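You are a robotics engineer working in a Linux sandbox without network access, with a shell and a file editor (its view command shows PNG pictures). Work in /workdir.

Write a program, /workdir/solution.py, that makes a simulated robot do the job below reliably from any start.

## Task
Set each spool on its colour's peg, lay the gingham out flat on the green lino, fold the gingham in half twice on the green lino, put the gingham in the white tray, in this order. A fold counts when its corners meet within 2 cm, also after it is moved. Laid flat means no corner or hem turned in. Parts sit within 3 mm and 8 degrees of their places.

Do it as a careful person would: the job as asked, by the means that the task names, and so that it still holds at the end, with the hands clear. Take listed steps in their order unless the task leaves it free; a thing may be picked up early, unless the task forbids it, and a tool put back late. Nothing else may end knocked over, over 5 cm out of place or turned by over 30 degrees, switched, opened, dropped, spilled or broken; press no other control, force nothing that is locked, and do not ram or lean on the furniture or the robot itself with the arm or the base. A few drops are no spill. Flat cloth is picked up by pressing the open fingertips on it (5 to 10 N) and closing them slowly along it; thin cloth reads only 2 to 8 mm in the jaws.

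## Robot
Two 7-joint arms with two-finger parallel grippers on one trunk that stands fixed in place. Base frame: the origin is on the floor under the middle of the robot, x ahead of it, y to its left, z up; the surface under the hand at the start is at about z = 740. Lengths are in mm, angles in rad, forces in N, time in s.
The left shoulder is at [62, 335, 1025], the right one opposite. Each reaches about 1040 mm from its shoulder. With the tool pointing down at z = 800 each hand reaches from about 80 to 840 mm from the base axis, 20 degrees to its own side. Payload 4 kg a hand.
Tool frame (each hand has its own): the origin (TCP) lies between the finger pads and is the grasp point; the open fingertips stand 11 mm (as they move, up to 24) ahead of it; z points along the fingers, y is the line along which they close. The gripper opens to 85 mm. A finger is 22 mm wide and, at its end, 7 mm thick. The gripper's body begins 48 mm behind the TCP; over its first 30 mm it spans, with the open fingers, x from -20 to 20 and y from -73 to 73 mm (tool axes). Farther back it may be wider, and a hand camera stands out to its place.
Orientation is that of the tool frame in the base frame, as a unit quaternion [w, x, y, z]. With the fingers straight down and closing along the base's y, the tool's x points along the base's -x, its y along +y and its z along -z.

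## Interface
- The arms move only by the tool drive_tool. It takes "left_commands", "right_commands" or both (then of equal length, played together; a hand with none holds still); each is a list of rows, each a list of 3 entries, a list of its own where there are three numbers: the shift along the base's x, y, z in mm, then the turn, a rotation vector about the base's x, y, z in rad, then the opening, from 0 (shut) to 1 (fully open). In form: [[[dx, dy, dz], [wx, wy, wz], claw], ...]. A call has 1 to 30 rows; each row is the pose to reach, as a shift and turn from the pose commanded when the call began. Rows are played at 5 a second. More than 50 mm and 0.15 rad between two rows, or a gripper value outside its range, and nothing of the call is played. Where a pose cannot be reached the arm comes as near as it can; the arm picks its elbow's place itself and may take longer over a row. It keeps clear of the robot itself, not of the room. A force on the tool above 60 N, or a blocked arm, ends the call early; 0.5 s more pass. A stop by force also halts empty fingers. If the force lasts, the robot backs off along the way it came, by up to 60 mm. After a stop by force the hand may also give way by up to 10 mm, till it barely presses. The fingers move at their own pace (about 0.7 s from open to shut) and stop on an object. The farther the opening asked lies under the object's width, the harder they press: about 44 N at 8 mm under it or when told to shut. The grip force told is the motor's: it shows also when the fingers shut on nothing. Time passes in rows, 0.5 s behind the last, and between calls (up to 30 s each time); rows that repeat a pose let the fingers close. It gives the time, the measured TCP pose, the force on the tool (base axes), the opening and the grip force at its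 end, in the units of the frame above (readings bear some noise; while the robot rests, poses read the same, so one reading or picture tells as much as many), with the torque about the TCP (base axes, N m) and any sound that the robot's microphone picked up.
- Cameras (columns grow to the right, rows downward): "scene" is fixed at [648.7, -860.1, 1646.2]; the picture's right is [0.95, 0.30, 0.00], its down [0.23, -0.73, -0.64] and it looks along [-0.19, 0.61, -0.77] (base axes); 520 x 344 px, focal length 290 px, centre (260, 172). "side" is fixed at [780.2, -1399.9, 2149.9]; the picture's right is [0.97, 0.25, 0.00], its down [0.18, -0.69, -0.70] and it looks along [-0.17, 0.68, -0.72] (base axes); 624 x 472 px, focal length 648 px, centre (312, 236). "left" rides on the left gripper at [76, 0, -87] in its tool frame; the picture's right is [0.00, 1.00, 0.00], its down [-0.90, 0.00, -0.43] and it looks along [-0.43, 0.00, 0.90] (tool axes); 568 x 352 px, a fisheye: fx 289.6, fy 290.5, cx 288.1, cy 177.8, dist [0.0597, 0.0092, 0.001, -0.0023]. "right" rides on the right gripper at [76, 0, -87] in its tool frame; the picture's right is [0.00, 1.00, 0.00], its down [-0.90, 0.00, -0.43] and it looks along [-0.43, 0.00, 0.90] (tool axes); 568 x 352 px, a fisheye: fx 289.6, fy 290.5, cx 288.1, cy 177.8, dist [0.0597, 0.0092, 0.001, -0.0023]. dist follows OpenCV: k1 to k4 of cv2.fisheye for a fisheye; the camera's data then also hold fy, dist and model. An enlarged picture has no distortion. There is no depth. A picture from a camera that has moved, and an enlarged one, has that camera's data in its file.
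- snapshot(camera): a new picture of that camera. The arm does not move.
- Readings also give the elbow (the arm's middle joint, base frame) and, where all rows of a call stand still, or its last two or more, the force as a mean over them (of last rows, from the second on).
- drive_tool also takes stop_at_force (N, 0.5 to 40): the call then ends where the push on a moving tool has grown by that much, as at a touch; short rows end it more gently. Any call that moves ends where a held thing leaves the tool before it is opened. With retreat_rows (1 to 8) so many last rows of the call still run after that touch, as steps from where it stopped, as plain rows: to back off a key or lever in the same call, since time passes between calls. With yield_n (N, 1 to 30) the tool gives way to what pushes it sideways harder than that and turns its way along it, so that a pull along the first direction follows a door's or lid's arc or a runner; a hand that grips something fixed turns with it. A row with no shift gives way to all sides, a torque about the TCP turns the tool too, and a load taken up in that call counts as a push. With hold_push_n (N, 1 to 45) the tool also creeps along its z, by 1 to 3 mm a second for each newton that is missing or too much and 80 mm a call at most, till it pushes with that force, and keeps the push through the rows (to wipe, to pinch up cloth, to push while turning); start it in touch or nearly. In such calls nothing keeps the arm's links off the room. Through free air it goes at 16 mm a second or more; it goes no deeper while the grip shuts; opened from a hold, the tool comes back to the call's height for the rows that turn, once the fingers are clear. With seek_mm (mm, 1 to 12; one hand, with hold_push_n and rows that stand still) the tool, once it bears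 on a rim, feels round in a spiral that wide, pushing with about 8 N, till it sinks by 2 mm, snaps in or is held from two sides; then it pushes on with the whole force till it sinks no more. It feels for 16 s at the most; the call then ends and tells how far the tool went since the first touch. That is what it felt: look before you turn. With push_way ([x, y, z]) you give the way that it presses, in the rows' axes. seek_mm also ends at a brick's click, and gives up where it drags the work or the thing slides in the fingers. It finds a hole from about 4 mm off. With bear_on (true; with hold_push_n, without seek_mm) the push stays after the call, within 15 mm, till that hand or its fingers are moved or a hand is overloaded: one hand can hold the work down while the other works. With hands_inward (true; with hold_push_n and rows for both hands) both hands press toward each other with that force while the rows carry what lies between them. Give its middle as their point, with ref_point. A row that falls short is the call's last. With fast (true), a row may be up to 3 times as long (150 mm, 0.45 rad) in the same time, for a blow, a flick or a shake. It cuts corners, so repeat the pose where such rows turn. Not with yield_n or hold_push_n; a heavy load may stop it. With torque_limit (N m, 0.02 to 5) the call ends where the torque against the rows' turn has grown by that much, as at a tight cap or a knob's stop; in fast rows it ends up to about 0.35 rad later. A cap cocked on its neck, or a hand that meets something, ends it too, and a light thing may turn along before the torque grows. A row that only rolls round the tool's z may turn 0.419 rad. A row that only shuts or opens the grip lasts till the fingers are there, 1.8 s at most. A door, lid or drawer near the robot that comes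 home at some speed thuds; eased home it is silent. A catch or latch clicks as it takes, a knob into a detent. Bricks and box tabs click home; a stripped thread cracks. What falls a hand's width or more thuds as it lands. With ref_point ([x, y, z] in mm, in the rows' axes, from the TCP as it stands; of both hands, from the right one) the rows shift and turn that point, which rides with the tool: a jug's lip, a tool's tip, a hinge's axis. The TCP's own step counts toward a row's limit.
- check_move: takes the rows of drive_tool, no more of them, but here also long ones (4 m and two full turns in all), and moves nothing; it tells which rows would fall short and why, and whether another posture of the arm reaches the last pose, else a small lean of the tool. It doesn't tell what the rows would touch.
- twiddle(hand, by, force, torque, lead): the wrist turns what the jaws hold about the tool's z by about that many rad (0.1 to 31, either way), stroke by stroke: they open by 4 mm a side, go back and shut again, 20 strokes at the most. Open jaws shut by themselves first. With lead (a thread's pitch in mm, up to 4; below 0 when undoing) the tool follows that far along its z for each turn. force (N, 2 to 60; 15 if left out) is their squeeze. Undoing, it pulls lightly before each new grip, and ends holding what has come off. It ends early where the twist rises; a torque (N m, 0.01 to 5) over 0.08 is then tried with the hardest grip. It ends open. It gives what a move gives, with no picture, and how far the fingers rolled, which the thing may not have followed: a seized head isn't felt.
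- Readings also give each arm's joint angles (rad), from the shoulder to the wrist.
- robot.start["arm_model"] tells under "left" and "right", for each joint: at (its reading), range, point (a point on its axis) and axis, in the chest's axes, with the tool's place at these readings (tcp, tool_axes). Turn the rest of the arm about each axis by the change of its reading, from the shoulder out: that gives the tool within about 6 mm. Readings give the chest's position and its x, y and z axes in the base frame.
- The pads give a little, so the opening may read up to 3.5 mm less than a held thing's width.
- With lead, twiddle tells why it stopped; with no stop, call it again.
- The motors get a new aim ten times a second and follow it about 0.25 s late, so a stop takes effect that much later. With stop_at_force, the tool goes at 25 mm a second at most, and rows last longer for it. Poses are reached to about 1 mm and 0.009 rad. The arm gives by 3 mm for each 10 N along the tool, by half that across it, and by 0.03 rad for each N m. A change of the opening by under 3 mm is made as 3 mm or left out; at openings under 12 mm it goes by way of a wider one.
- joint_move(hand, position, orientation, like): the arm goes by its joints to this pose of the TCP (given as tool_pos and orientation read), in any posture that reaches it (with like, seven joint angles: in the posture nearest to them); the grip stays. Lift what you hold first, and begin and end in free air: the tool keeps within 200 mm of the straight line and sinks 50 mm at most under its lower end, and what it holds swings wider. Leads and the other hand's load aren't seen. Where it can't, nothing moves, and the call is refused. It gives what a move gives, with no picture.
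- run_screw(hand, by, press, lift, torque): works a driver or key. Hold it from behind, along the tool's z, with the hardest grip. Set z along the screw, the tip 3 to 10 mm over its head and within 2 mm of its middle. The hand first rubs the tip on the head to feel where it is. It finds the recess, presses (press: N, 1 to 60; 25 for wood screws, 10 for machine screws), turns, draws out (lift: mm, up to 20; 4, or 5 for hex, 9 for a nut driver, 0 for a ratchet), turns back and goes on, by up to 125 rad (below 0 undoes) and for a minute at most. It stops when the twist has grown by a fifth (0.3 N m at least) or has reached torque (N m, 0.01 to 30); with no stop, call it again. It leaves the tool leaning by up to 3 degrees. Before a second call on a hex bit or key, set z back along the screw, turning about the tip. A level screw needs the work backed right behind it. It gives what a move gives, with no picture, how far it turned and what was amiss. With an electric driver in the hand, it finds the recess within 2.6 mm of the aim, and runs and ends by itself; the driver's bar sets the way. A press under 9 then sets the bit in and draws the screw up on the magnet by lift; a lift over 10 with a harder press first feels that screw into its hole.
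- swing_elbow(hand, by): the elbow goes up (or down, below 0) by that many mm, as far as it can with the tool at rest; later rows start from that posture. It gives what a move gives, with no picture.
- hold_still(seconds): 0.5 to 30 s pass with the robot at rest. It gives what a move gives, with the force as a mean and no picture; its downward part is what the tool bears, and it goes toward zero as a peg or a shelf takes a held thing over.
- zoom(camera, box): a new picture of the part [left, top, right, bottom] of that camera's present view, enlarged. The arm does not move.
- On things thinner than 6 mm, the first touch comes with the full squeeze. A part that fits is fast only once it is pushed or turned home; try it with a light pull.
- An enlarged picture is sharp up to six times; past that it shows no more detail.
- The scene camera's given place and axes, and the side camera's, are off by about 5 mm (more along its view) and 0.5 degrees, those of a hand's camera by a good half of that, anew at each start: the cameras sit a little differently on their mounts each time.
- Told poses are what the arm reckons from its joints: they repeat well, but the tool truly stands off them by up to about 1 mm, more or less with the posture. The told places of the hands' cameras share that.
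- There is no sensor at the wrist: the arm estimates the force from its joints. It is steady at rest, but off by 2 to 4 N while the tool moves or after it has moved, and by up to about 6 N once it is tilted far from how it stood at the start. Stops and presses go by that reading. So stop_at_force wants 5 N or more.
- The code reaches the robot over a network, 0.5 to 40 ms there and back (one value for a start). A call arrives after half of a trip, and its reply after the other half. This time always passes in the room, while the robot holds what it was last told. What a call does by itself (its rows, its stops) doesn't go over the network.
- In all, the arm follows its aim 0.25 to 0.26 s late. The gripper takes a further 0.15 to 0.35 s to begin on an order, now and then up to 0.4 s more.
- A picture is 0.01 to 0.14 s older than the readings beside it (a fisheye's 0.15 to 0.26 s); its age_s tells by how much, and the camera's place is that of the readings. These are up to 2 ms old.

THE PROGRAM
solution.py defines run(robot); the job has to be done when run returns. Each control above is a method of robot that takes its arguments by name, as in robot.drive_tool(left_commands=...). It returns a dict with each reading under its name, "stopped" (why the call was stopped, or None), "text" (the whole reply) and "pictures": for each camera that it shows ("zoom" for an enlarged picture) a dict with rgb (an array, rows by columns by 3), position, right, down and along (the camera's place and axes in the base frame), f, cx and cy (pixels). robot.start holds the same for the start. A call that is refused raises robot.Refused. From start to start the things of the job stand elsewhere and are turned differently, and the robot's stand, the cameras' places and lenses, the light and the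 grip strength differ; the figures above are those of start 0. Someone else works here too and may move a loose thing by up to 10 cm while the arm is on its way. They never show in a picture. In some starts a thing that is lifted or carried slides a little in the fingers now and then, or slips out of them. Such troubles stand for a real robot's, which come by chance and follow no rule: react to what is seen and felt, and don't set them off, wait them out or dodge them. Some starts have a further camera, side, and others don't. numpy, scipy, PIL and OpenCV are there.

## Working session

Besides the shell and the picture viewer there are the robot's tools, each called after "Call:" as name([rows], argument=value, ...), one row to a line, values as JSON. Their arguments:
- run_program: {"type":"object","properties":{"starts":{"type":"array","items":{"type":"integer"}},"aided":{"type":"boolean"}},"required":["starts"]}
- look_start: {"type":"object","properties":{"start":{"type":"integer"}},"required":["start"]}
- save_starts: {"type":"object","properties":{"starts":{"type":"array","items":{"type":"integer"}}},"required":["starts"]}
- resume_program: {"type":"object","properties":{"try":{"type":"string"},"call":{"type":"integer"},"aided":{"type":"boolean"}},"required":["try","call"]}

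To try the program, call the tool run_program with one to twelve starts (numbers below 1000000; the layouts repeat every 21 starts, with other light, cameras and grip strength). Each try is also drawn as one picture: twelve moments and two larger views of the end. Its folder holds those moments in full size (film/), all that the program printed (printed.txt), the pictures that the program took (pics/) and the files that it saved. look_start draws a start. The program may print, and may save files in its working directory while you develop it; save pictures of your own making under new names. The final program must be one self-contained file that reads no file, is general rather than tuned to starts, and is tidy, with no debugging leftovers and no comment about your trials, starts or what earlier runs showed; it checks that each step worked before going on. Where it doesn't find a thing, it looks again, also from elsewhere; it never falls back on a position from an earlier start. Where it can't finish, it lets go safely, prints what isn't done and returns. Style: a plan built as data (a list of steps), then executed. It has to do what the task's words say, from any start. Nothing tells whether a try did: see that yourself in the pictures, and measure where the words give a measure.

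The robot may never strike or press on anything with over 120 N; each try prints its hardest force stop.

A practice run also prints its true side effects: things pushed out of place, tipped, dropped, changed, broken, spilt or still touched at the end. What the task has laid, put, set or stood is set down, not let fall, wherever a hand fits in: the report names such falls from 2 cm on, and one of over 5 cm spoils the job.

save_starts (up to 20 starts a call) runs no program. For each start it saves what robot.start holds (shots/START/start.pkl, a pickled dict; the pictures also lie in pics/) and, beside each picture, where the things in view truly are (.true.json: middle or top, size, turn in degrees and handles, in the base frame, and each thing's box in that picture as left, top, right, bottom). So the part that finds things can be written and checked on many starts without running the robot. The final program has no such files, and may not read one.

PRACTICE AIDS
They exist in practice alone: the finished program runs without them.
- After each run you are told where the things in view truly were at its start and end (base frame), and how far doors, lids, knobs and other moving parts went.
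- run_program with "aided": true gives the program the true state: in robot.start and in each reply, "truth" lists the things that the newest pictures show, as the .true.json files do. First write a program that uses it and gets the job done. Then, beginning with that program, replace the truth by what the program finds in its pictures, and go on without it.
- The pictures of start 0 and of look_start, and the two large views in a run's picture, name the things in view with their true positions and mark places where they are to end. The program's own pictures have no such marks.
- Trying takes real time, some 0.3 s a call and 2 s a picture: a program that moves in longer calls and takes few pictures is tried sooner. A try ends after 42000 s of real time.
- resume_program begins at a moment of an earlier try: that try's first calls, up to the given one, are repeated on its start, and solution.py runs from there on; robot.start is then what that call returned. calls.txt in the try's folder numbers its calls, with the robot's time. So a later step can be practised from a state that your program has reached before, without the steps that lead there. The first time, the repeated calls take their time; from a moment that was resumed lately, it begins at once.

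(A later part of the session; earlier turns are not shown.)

```bash
cd /workdir && cat dev/motion.py dev/bench.py
```

```text
import collections
import contextlib
import itertools

import cv2
import numpy as np
from scipy.spatial.transform import Rotation

HANDS = ("left", "right")
SHOULDER = {"left": np.array([62.0, 335.0, 1025.0]), "right": np.array([62.0, -335.0, 1025.0])}
UPPER_ARM, FOREARM, HAND_LENGTH = 421.0, 314.0, 310.0
FULL_OPENING = 85.0
DOWN = np.diag([-1.0, 1.0, -1.0])
CAMERA_AT = np.array([76.0, 0.0, -87.0])
UP = np.array([0.0, 0.0, 1.0])


def norm(v):
    return float(np.linalg.norm(v))


def unit(v):
    v = np.asarray(v, float)
    return v / max(norm(v), 1e-9)


def at(xy, z):
    return np.array([xy[0], xy[1], z], float)


def heading(v):
    return float(np.arctan2(v[1], v[0]))


def toward(angle):
    return np.array([np.cos(angle), np.sin(angle)])


def across(v):
    return np.array([-v[1], v[0]], float)


def wrap(angle, period=2 * np.pi):
    return (angle + period / 2) % period - period / 2


def rotation(vector):
    return Rotation.from_rotvec(vector).as_matrix()


def other(hand):
    return HANDS[hand == "left"]


def side_of(hand):
    return np.sign(SHOULDER[hand][1])


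def tip_ahead(width):
    """How far the fingertips stand ahead of the TCP at this opening."""
    return float(np.sqrt(57.15 ** 2 - (width / 2 - 4.9) ** 2) - 32.8)


class Pose:
    """A hand's place, its yaw (not wrapped), the way and angle its tips lean, and its opening."""

    def __init__(self, p, yaw, lean=(0.0, 0.0), width=FULL_OPENING):
        self.p, self.yaw = np.array(p, float), float(yaw)
        self.lean, self.width = np.array(lean, float), float(width)

    @property
    def axes(self):
        return rotation([self.lean[1], -self.lean[0], 0]) @ rotation([0, 0, self.yaw]) @ DOWN

    def but(self, **changes):
        return Pose(**{**vars(self), **changes})

    def shifted(self, shift):
        return self.but(p=self.p + shift)

    def blend(self, goal, t):
        return Pose(**{k: v + t * (vars(goal)[k] - v) for k, v in vars(self).items()})


def split_axes(axes):
    """The yaw and lean of a tool frame."""
    z = axes[:, 2]
    lean = unit(z[:2]) * np.arccos(np.clip(-z[2], -1, 1))
    upright = rotation([lean[1], -lean[0], 0]).T @ axes
    return heading(-upright[:, 0]), lean


def mid_yaw(hand, p):
    """The yaw at which the wrist's last joint stands in the middle of its range."""
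    return heading(np.asarray(p)[:2] - SHOULDER[hand][:2]) + np.pi


def easy_yaw(hand, p, yaw, period=np.pi):
    """Of the yaws that are alike, the one that leaves the wrist most room."""
    middle = mid_yaw(hand, p)
    return middle + wrap(yaw - middle, period)


def in_reach(hand, pose, margin=30.0):
    z = pose.axes[:, 2]
    arm = pose.p - HAND_LENGTH * z - SHOULDER[hand]
    d = norm(arm)
    if not 265 < d < UPPER_ARM + FOREARM - margin:
        return False
    along = (d * d + UPPER_ARM ** 2 - FOREARM ** 2) / (2 * d)
    elbow = along * arm / d + np.sqrt(UPPER_ARM ** 2 - along ** 2) * unit(UP - arm * arm[2] / d ** 2)
    return unit(arm - elbow) @ z > np.cos(1.9)


def reachable(hand, pose):
    """The pose, with the tips leaning away from the shoulder as far as the arm needs."""
    outward = unit(pose.p[:2] - SHOULDER[hand][:2])
    for angle in np.arange(0, 1.3, 0.03):
        trial = pose.but(lean=pose.lean + angle * outward)
        if in_reach(hand, trial):
            return trial
    return pose


class Arms:
    """Moves the hands through absolute poses."""

    def __init__(self, robot):
        self.robot, self.last = robot, robot.start
        self.asked = {h: 0.0 if self.last[h + "_finger_force"] > 5 else self.opening(h) for h in HANDS}

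    def opening(self, hand):
        return min(float(self.last[hand + "_gripper_width"]), FULL_OPENING)

    def force(self, hand):
        return np.array(self.last[hand + "_force"], float)

    def pose(self, hand):
        w, x, y, z = self.last[hand + "_orientation"]
        yaw, lean = split_axes(Rotation.from_quat([x, y, z, w]).as_matrix())
        p = self.last[hand + "_tool_pos"]
        roll = self.last[hand + "_joint angles"][6] * (1 if hand == "left" else -1)
        guess = mid_yaw(hand, p) - roll
        return Pose(p, guess + wrap(yaw - guess), lean, self.asked[hand])

    def move(self, paths, step=45.0, turn=0.14, **options):
        """Takes each hand through its list of poses; the lists are equally long and played together."""
        now = {h: self.pose(h) for h in paths}
        rows = {h: [] for h in paths}
        for goals in zip(*paths.values()):
            legs = [(now[h], goal) for h, goal in zip(paths, goals)]
            count = max(self.rows_needed(a, b, step, turn) for a, b in legs)
            for h, (a, b) in zip(paths, legs):
                rows[h] += [a.blend(b, (i + 1) / count) for i in range(count)]
                now[h] = b
        for first in range(0, len(next(iter(rows.values()))), 30):
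            part = {h: rows[h][first:first + 30] for h in paths}
            self.last = self.robot.drive_tool(**{h + "_commands": self.encode(h, part[h]) for h in paths}, **options)
            self.asked.update({h: part[h][-1].width for h in paths})
            if self.last["stopped"]:
                return False
            if "hold_push_n" not in options and any(norm(self.pose(h).p - part[h][-1].p) > 8 for h in paths):
                return False
        return True

    @staticmethod
    def rows_needed(a, b, step, turn):
        tilt, roll = norm(b.lean - a.lean), abs(b.yaw - a.yaw)
        upright = max(norm(a.lean), norm(b.lean)) < 0.5
        angle = np.hypot(tilt, roll) * 1.05 if upright else tilt + roll
        return int(max(1, np.ceil(norm(b.p - a.p) / step), np.ceil(angle / turn)))

    def encode(self, hand, poses):
        base = self.pose(hand)
        return [[(q.p - base.p).tolist(), Rotation.from_matrix(q.axes @ base.axes.T).as_rotvec().tolist(),
                 float(np.clip(q.width / FULL_OPENING, 0, 1))] for q in poses]

    def go(self, hand, *poses, **options):
        return self.move({hand: poses}, **options)

    def grip(self, widths):
        self.move({h: [self.pose(h).but(width=w)] for h, w in widths.items()})

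    def rest(self, seconds=0.5):
        self.last = self.robot.hold_still(seconds=seconds)


# ---------------------------------------------------------------- the hands at the table

LOOK_LEAN = 0.245
CLEAR_Z = TABLE + 125
HOME_POSTURE = [-0.3, 0.25, -0.25, 1.55, 0.05, 1.38, 0.0]


class Trouble(Exception):
    """A move or a grip did not go as it should."""


def hand_shape(pose):
    """Balls (x, y, z, radius) that fill the hand."""
    half, tip = pose.width / 2, tip_ahead(pose.width)
    finger = [(x, half + 4.5, tip - back, 4.5) for x in (-7, 0, 7) for back in (4.5, 12)]
    finger += [(x, half + 8, tip - back, 8) for x in (-4, 4) for back in (22, 34)]
    finger += [(0, half + 16, -28, 16), (0, 25 + half / 2, -55, 22)]
    body = [(0, 0, -70, 25), (0, 0, -105, 45), (0, 0, -150, 48), (0, 0, -200, 48), (0, 0, -260, 50),
            (76, 0, -98, 28), (50, 0, -125, 28), (-45, 0, -135, 26)]
    balls = np.concatenate([finger, np.array(finger) * [1, -1, 1, 1], body])
    return np.column_stack([pose.p + balls[:, :3] @ pose.axes.T, balls[:, 3]])


def clearance(view, levels, pose):
    """The hand's least distance from the things in levels, which maps a height to the distance from those that high."""
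    balls, least = hand_shape(pose), 1e3
    for height, distance in levels.items():
        over = np.maximum(balls[:, 2] - height, 0)
        low = over < balls[:, 3]
        if low.any():
            least = min(least, (view.at(distance, balls[low, :2]) - np.sqrt(balls[low, 3] ** 2 - over[low] ** 2)).min())
    return least


def eye_pose(hand, xy, height, yaw=None, width=FULL_OPENING):
    """The pose in which the hand's camera looks down on this place from that height over the table."""
    yaw = mid_yaw(hand, xy) if yaw is None else easy_yaw(hand, xy, yaw)
    pose = Pose((0, 0, 0), yaw, -LOOK_LEAN * toward(yaw), width)
    pose = pose.but(p=at(xy, TABLE + height) - pose.axes @ CAMERA_AT)
    wrist = pose.p - HAND_LENGTH * pose.axes[:, 2] - SHOULDER[hand]
    return pose.shifted(unit(wrist) * (np.clip(norm(wrist), 285, 690) - norm(wrist)))


def parked(hand):
    place = np.array([400.0, side_of(hand) * 480, TABLE + 330])
    return Pose(place, mid_yaw(hand, place))


class Bench:
    """The robot's hands and cameras, and what they have seen of the table."""

    def __init__(self, robot):
        self.robot, self.arms = robot, Arms(robot)
        self.offsets, self.gains = {hand: np.zeros(3) for hand in HANDS}, {}
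        self.overview, self.table = [], None

    def move(self, paths, **options):
        if not self.arms.move(paths, **options):
            raise Trouble(self.arms.last["stopped"] or "a pose is out of reach")

    def go(self, hand, *poses, **options):
        self.move({hand: poses}, **options)

    def travel(self, hand, goal, height=CLEAR_Z):
        """Goes to the goal by a way that stays over what is on the table."""
        now = self.arms.pose(hand)
        rise, fall = (pose.but(p=at(pose.p, max(pose.p[2], height))) for pose in (now, goal))
        steps = [rise] if now.p[2] < height - 5 else []
        steps += [within_reach(hand, rise.blend(fall, t)) for t in (0.25, 0.5, 0.75)] + [fall]
        if goal.p[2] < height:
            steps += [fall.blend(goal, t) for t in (0.4, 0.7, 0.88, 1)]
        self.go(hand, *steps)

    def travel_both(self, goals):
        """Takes the hands to their goals together, over what is on the table."""
        paths = {}
        for hand, goal in goals.items():
            rise, fall = (pose.but(p=at(pose.p, max(pose.p[2], CLEAR_Z))) for pose in (self.arms.pose(hand), goal))
            paths[hand] = [within_reach(hand, rise.blend(fall, t)) for t in (0, 0.25, 0.5, 0.75)]
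            paths[hand] += [fall, fall.blend(goal, 0.5), fall.blend(goal, 0.85), goal]
        self.move(paths)

    def picture(self, hand, box=ABOVE_FINGERS):
        self.arms.rest()
        shot = self.robot.zoom(camera=hand, box=list(box))["pictures"]["zoom"]
        if hand not in self.gains:
            self.gains[hand] = white_balance(shot["rgb"])
        return Picture(shot, self.offsets[hand], self.gains[hand])

    def look(self, hand, xy, height, yaw=None, box=ABOVE_FINGERS):
        self.travel(hand, eye_pose(hand, xy, height, yaw))
        return self.picture(hand, box)

    def park(self, hand):
        """Takes the hand out of the other one's way."""
        if norm(self.arms.pose(hand).p - parked(hand).p) > 20:
            self.travel(hand, parked(hand))

    def lift_clear(self, hand):
        """Raises the hand well over everything on the table, its fingers pointing down."""
        now = self.arms.pose(hand)
        if now.p[2] < TABLE + 240:
            first = now.but(p=now.p + 45 * UP, lean=now.lean * min(1, 0.8 / max(norm(now.lean), 0.1)))
            middle = mid_yaw(hand, now.p)
            high = Pose(at(now.p, TABLE + 260), np.clip(now.yaw, middle - 2, middle + 2), width=now.width)
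            self.arms.go(hand, first, reachable(hand, within_reach(hand, high)))

    def swing_to(self, hand, pose):
        """Goes by the joints to this pose high over the table, the elbow up and a little outward."""
        self.lift_clear(hand)
        x, y, z, w = Rotation.from_matrix(pose.axes).as_quat()
        try:
            self.arms.last = self.robot.joint_move(hand=hand, position=pose.p.tolist(), orientation=[w, x, y, z],
                                                   like=HOME_POSTURE)
        except self.robot.Refused:
            self.arms.go(hand, pose)

    def go_home(self):
        for hand in HANDS:
            self.lift_clear(hand)
        for hand in sorted(HANDS, key=lambda h: self.arms.pose(h).p[0]):
            self.swing_to(hand, parked(hand))

    def untwist(self):
        """Goes home if an arm has worked itself into a twisted posture."""
        for hand in HANDS:
            _, shoulder, upper_arm, _, forearm, wrist, _ = self.arms.last[hand + "_joint angles"]
            if max(abs(upper_arm), abs(forearm)) > 1.2 or wrist < 0 or shoulder < -0.45:
                print(stamp(), "untwist", hand, self.arms.last[hand + "_joint angles"])  # dev
                return self.go_home()

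    def look_with_both(self, places, height):
        """A wide picture from each hand, the cameras on the inner side."""
        self.travel_both({hand: eye_pose(hand, xy, height, np.pi / 2 + np.pi * (hand == "right"))
                          for hand, xy in zip(HANDS, places)})
        return [self.picture(hand, WIDE) for hand in HANDS]

    def survey(self):
        """Looks the whole table over and finds the lino."""
        self.map_table(self.look_with_both(((530, 330), (530, -230)), 500) +
                       self.look_with_both(((530, 50), (530, -510)), 500))

    def get_ready(self):
        self.go_home()
        self.survey()
        self.calibrate()

    def calibrate(self):
        """Measures where the hands' cameras sit, against bare lino."""
        for hand in HANDS:
            self.park(other(hand))
            reach = np.linalg.norm(self.table.xy - SHOULDER[hand][:2], axis=-1)
            aim = self.free_place(self.table, (480, 0), (reach < 570) & (self.table.xy[..., 0] > 380)) + [60, 0]
            self.travel(hand, Pose(at(aim, TABLE + 130), easy_yaw(hand, aim, np.pi, 2 * np.pi)))
            self.offsets[hand] = camera_offset(self.picture(hand, FINGERTIPS))
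        for hand, picture in zip(itertools.cycle(HANDS), self.overview):
            picture.eye = picture.eye + self.offsets[hand] @ picture.axes
        self.map_table(self.overview)
        self.park("right")

    def map_table(self, pictures):
        self.overview, self.table = pictures, Map(pictures, TABLE, (540, -85), np.array([400, 640]), 2.0)
        view = self.table
        patches = [patch for patch in view.outlines(view.grown(view.grown(view.lino, -8), 8)) if area(patch) > 60 ** 2]
        if not patches or area(patches[0]) < 300 ** 2:
            raise Trouble("the green lino is not in sight")
        self.lino = view.filled(cv2.boxPoints(cv2.minAreaRect(np.vstack(patches).astype(np.float32))))

    def on_lino(self, xy, margin=0.0):
        return self.table.at(self.table.grown(self.lino, margin), xy) > 0.5

    def free_place(self, view, near, allowed, ignored=False):
        """A place on the lino with plenty of room round it, drawn toward near."""
        bare = view.grown(view.grown(view.lino | ignored, 3), -3) & self.on_lino(view.xy)
        merit = np.minimum(view.distance(~bare), 130) - 0.15 * np.linalg.norm(view.xy - near, axis=-1)
        return view.xy[np.unravel_index(np.where(allowed, merit, -1e4).argmax(), merit.shape)]


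def within_reach(hand, pose):
    """The pose, raised if that takes the wrist far enough from the shoulder."""
    wrist = pose.p - HAND_LENGTH * pose.axes[:, 2] - SHOULDER[hand]
    return pose.shifted(UP * max(np.sqrt(max(275 ** 2 - wrist[:2] @ wrist[:2], 0)) - wrist[2], 0) * (norm(wrist) < 275))


def off_shoulder(hand, pose):
    """The pose, leaning about its TCP toward the shoulder as far as it takes to keep the wrist from there."""
    inward = unit(SHOULDER[hand][:2] - pose.p[:2])
    for angle in np.arange(0, 0.6, 0.03):
        trial = pose.but(lean=pose.lean + angle * inward)
        if norm(trial.p - HAND_LENGTH * trial.axes[:, 2] - SHOULDER[hand]) > 275:
            return trial
    return pose
```

```bash
cd /workdir && cat dev/x.py dev/clog.py dev/full.py dev/tail.py dev/log.py dev/r.sh dev/e66.py dev/plan.py
```

```text
import os
def TC(): return np.array(TRUTH['gingham']['own_corners'],float)
KNOWN={'8':([-.2,1.4,-3.8],[.8,3.2,.1],[510.,-47]),'18':([1.5,-2.5,0],[-.8,1.4,1.7],[510.,-93])}
RUN=int(os.getcwd().split('/')[-1][:3])
def start(robot):
    B=begin(robot,2000); l,r,p=KNOWN[os.getcwd().split('start')[-1].split('_')[0]]; B.offsets={'left':np.array(l),'right':np.array(r)}
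    C=Cloth(B); C.place=np.array(p); C.far_end=780; return B,C,B.arms
PICS=[]
def peek(B,hands=HANDS,box=(204,130,372,298)):
    for h in hands:
        PICS.append(cv2.resize(B.robot.zoom(camera=h,box=list(box))['pictures']['zoom']['rgb'][:,:,::-1],(330,330),interpolation=cv2.INTER_AREA))
def wide(B,xy,half=230,cam='side'):
    s=B.robot.start['pictures'].get(cam) or SIDECAM
    d=np.array(xy,float)-s['position']; u=np.array([d@s['right'],d@s['down']])/(d@s['along'])*s['f']+[s['cx'],s['cy']]; r=half*s['f']/(d@s['along'])
    PICS.append(cv2.resize(B.robot.zoom(camera=cam,box=[int(v) for v in (*(u-r),*(u+r))])['pictures']['zoom']['rgb'][:,:,::-1],(330,330),interpolation=cv2.INTER_AREA))
def top(view): PICS.append(cv2.resize(np.ascontiguousarray(view.rgb[::-1,:,::-1].clip(0,255).astype(np.uint8)),(330,330),interpolation=cv2.INTER_AREA))
def dump(cols=5):
    P=PICS+[np.zeros_like(PICS[0])]*(-len(PICS)%cols)
    cv2.imwrite('peek.jpg',np.vstack([np.hstack(P[i:i+cols]) for i in range(0,len(P),cols)]))
def miss():
    T=TC(); D=np.linalg.norm(T[:,None]-T[None],axis=-1); return np.round(np.sort(D[np.triu_indices(4,1)])).astype(int).tolist()

def gtruth():
    g=TRUTH.get('gingham')
    return (np.round(g['own_corners']).astype(int).tolist(),g['lies_open']) if g else None
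SHOWN=[0]; CUR={}
def show(view,outline,corners,tag=''):
    im=np.ascontiguousarray(view.rgb[:,:,::-1].clip(0,255).astype(np.uint8)); px=lambda p:tuple(np.round((np.array(p[:2])-view.origin)/view.grain).astype(int).tolist())
    cv2.polylines(im,[np.round((outline-view.origin)/view.grain).astype(np.int32)],True,(255,0,0),1)
    g=gtruth()
    for t in g[0] if g else []: cv2.circle(im,px(t),6,(255,0,255),2)
    im=np.ascontiguousarray(im[::-1])
    for c in corners:
        if c.quality>0.04:
            x,y=px(c.xy-24*unit(c.hems[0].along+c.hems[1].along)); cv2.putText(im,'%d'%(100*c.quality),(x-12,len(im)-y+6),0,0.75,(0,255,255),2)
    SHOWN[0]+=1; big=len(im)>280
    cv2.imwrite(f"{'v' if big else 'c'}{TRUTH.get('call',0):03d}.jpg",im)
    print(stamp(),'see' if big else ' close',[(np.round(c.xy).astype(int).tolist(),round(float(c.quality),2))+((round(min(norm(c.xy-t[:2]) for t in g[0])),) if g else ()) for c in corners[:4 if big else 1] if c.quality>0.04],g[1] if g and big else '')
def state(tag):
    r=CUR['B'].arms.last; i=lambda v:np.round(v).astype(int).tolist()
    print(stamp(),tag,*[f"{h[0]}{i(r[h+'_tool_pos'])} w{r[h+'_gripper_width']}" for h in HANDS if CUR['B'].arms.asked[h]<30],*(gtruth() or ()))
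FINE=[0]
def ENOUGH(): return FINE[0]>=0
def begin(robot,limit):
    LIMIT[0]=limit; B=CUR['B']=Bench(Spy(robot)); return B

SKIP=(); LIM=1000
def dev_plan(robot,plan):
    B=CUR['B']=plan[0].act.__self__; B.robot=B.arms.robot=Spy(robot); LIMIT[0]=LIM
    if 1 in SKIP: plan[1]=plan[1]._replace(act=plan[1].act.__self__.find_stand)
    return [s for i,s in enumerate(plan) if i==1 or i not in SKIP]
def miss():
    if 'gingham' not in TRUTH: return ''
    T=TC(); D=np.linalg.norm(T[:,None]-T[None],axis=-1); return np.round(np.sort(D[np.triu_indices(4,1)])).astype(int).tolist()
def top(view): cv2.imwrite(f"t{TRUTH.get('call',0):03d}.jpg",view.rgb[::-1,:,::-1].clip(0,255).astype(np.uint8))
def peek(B,hands=HANDS,box=(204,130,372,298)):
    cv2.imwrite(f"p{TRUTH.get('call',0):03d}.jpg",np.hstack([cv2.resize(B.robot.zoom(camera=h,box=list(box))['pictures']['zoom']['rgb'][:,:,::-1],(330,330),interpolation=cv2.INTER_AREA) for h in hands]))
def glance(B,xy,half=170):
    if not GL: return
    for cam in GL:
        s=CAMS[cam]; d=at(xy,TABLE+30)-s['position']; u=np.array([d@s['right'],d@s['down']])/(d@s['along'])*s['f']+[s['cx'],s['cy']]; r=half*s['f']/(d@s['along'])
        cv2.imwrite(f"p{TRUTH.get('call',0):03d}.jpg",cv2.resize(B.robot.zoom(camera=cam,box=[int(v) for v in (*(u-r),*(u+r))])['pictures']['zoom']['rgb'][:,:,::-1],(330,330),interpolation=cv2.INTER_AREA))
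GL=()
CAMS={'side':dict(position=np.array([780.2,-1399.9,2149.9]),right=np.array([.97,.25,0]),down=np.array([.18,-.69,-.70]),along=np.array([-.17,.68,-.72]),f=648,cx=312,cy=236)}
DY={}
def uv(way):
    T=TC()[:,:2]; T=T-T.mean(0); return 'u',np.round(T@-way).astype(int).tolist(),'v',np.round(T@across(-way)*-1).astype(int).tolist()

import builtins as _b, traceback as _tb
_log=open('log.txt','w')
def print(*a,**k):
    k.pop('flush',None); _b.print(*a,file=_log,flush=True,**k)
_run=run
def run(robot):
    try: _run(robot)
    except SystemExit: print('ABORT')
    except Exception: print(_tb.format_exc()); _b.print('EXC')

import time, pickle
np.set_printoptions(precision=1,suppress=True,linewidth=170)
TRUTH={}; LIMIT=[1e9]
class Spy:
    def __init__(self,robot): self.r=robot; self.start=robot.start; self.Refused=robot.Refused; self.n=0; self.keep(robot.start)
    def keep(self,r):
        for t in r.get('truth') or []: TRUTH[t['name']]=t
        if 'clock' in r: TRUTH['clock']=r['clock']
        for h in HANDS:
            if h+'_elbow' in r and r[h+'_elbow'][2]<960: print(stamp(),'ELBOW',h,r[h+'_elbow'])
        return r
    def __getattr__(self,k):
        f=getattr(self.r,k)
        def g(**kw):
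            if TRUTH.get('clock',0)>LIMIT[0]: raise SystemExit
            self.n+=1; TRUTH['call']=self.n; return self.keep(f(**kw))
        return g
def stamp(): return f"[{TRUTH.get('call',0)} t{TRUTH.get('clock',0):.0f}]"
def note(S,spool,grasp,room):
    T=[(norm(np.array(t['centre'][:2])-spool.xy),n,t) for n,t in TRUTH.items() if 'spool' in n]
    tr=''
    if T: _,n,t=min(T); tr=f"{n[:5]} T{t['tilt']} z{t['centre'][2]} err{spool.xy-t['centre'][:2]}"
    print(stamp(),'spool',spool.xy,None if spool.axis is None else round(np.degrees(heading(spool.axis))),tr,grasp.use,'yaw',round(grasp.pose.yaw,2),'lean',grasp.lean,'w',grasp.width,'room',round(room,1))
_move=Arms.move
def _m(self,paths,**kw):
    ok=_move(self,paths,**kw)
    if not ok and not ('stop_at_force' in kw and self.last['stopped'] and 'as much as' in self.last['stopped']):
        print(stamp(),'  NOT OK',{h:(np.round(p[-1].p),round(p[-1].yaw,2),np.round(p[-1].lean,2),np.round(self.pose(h).p),round(self.pose(h).yaw,2),self.last[h+'_joint angles']) for h,p in paths.items()},str(self.last['stopped'])[:160],[l[:200] for l in self.last['text'].split('\n') if not l.startswith(('left_','right_','chest','clock')) and 'joints allow' not in l][:2])
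    return ok
Arms.move=_m
#!/bin/bash
# short logs and pictures of runs
cd /workdir; date; F=""
for r in "$@"; do echo "-- $r"; grep -E "strip|hem|pinched|hang|FOLD|TRAY|Trouble|could|Error|NOT OK" runs/${r}_start*/log.txt | cut -c1-190 | head -14
F="$F $(ls runs/${r}_start*/[vpt][0-9]*.jpg | awk -F/ '{print substr($3,2) " " $0}' | sort | cut -d' ' -f2 | head -${M:-12})"; done
python3 - $F <<'P'
import cv2,numpy as np,sys
import os; T=[]; S=int(os.environ.get("S",240))
for f in sys.argv[1:]:
    i=cv2.imread(f)
    if '/v' in f: i=i[170:-170,170:-170]
    for k in range(round(i.shape[1]/i.shape[0])): T.append(cv2.resize(i[:,k*i.shape[0]:(k+1)*i.shape[0]],(S,S),interpolation=cv2.INTER_AREA))
import os; n=int(os.environ.get("N",8)); T+=[T[0]*0]*(-len(T)%n); cv2.imwrite('view/m.png',np.vstack([np.hstack(T[i:i+n]) for i in range(0,len(T),n)]))
P
def beak(hand,xy,inward,s0,extra=8):
    w=min(2*(s0+11)+extra,85); p=xy+s0*inward
    return over_table(p,easy_yaw(hand,p,heading(inward),2*np.pi),w)
def run(robot):
    global GL; GL=()
    B=begin(robot,3000); l,r,p=KNOWN[os.getcwd().split('start')[-1]]; B.offsets={'left':np.array(l),'right':np.array(r)}
    A=B.arms; A.rest(); C=Cloth(B,None,None)
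    P=dict(sl=14,sr=14,push=5,tilt=.7,yaw=0,way=-1); P.update(VAR.get(RUN,{})); print(P)
    B.look_with_both([np.array([420.,-47+115*side_of(h)]) for h in HANDS],470)
    T=TC()[:,:2]; state('strip'); poses={}
    for h in HANDS:
        s=side_of(h); mine=T[s*(T[:,1]+50)>0]; xy=np.array([mine[:,0].max(),s*(s*mine[:,1]).max()])
        poses[h]=beak(h,xy,unit([-1,-s]),P['s'+h[0]])
    B.travel_both(poses); C.press(poses,P['push'])
    C.bear({h:[A.pose(h).but(width=0)] for h in poses},P['push']); state('shut')
    def stage(x,z,t):
        o={}
        for h in HANDS:
            s=side_of(h); tip=np.array([x,poses[h].p[1]-3*s,TABLE+z]); q=Pose(tip,poses[h].yaw+s*t*P['yaw'],width=0)
            q=tilted(q,[0,P['way']*t*P['tilt'],0]) if t*P['tilt'] else q
            q=reachable(h,q); o[h]=q.shifted(-16*q.axes[:,2])
        return o
    if P['way']<0: path=((480,60,0),(520,200,0),(640,195,.3),(570,150,.6),(490,45,1),(450,22,1))
    else: path=((480,60,0),(400,200,0),(330,195,0),(400,150,.6),(500,45,1),(540,14,1))
    C.move_abreast([stage(*a) for a in path],step=25); state('laid'); peek(B)
    A.grip({h:30 for h in HANDS}); state('open'); peek(B)
    A.move({h:[A.pose(h).shifted([P['way']*15,0,z]) for z in (10,60)] for h in HANDS},step=15); state('left')
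    g=TC(); pics=B.look_with_both([g[0,:2],g[1,:2]],200)
    for k in (0,1): top(Map([pics[k]],TABLE+4,g[k,:2],60,.4)); TRUTH['call']+=1
    state('end')
VAR={171:{},172:dict(tilt=0,yaw=1.57),173:dict(tilt=0,way=1)}


# ---------------------------------------------------------------- the plan

Step = collections.namedtuple("Step", "name act let_go steps_back")
MOST_SETBACKS = 8


def make_plan(bench):
    spools, tray = Spools(bench), Tray(bench)
    cloth = Cloth(bench, spools, tray)
    folder = Folder(cloth, tray)
    return [
        Step("look the table over", bench.get_ready, bench.go_home, 0),
        Step("set each spool on its peg", spools.set_all, spools.recover, 0),
        Step("make room on the lino", cloth.make_room, cloth.let_go, 0),
        Step("lay the gingham out flat", cloth.lay_flat, cloth.let_go, 0),
        Step("fold the gingham in half", folder.fold_once, cloth.let_go, 1),
        Step("fold it in half again", folder.fold_twice, cloth.let_go, 2),
        Step("put the gingham in the tray", folder.put_away, cloth.let_go, 3),
        Step("see that the spools are still on their pegs", spools.set_all, spools.recover, 0),
        Step("take the hands clear", bench.go_home, bench.go_home, 0),
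    ]


def run(robot):
    plan, done, setbacks = make_plan(Bench(robot)), 0, 0
    plan = dev_plan(robot, plan)  # dev
    while done < len(plan):
        step = plan[done]
        try:
            print(stamp(), "==", step.name)  # dev
            step.act()
            done += 1
        except Exception as trouble:
            print(_tb.format_exc()[-500:]) if not isinstance(trouble, Trouble) else 0  # dev
            print(f"could not {step.name}: {trouble}")
            with contextlib.suppress(Trouble, robot.Refused):
                step.let_go()
            done, setbacks = done - step.steps_back, setbacks + 1
            if setbacks > MOST_SETBACKS:
                print("not done:", "; ".join(left.name for left in plan[done:]))
                return
    print("the job is done")
```

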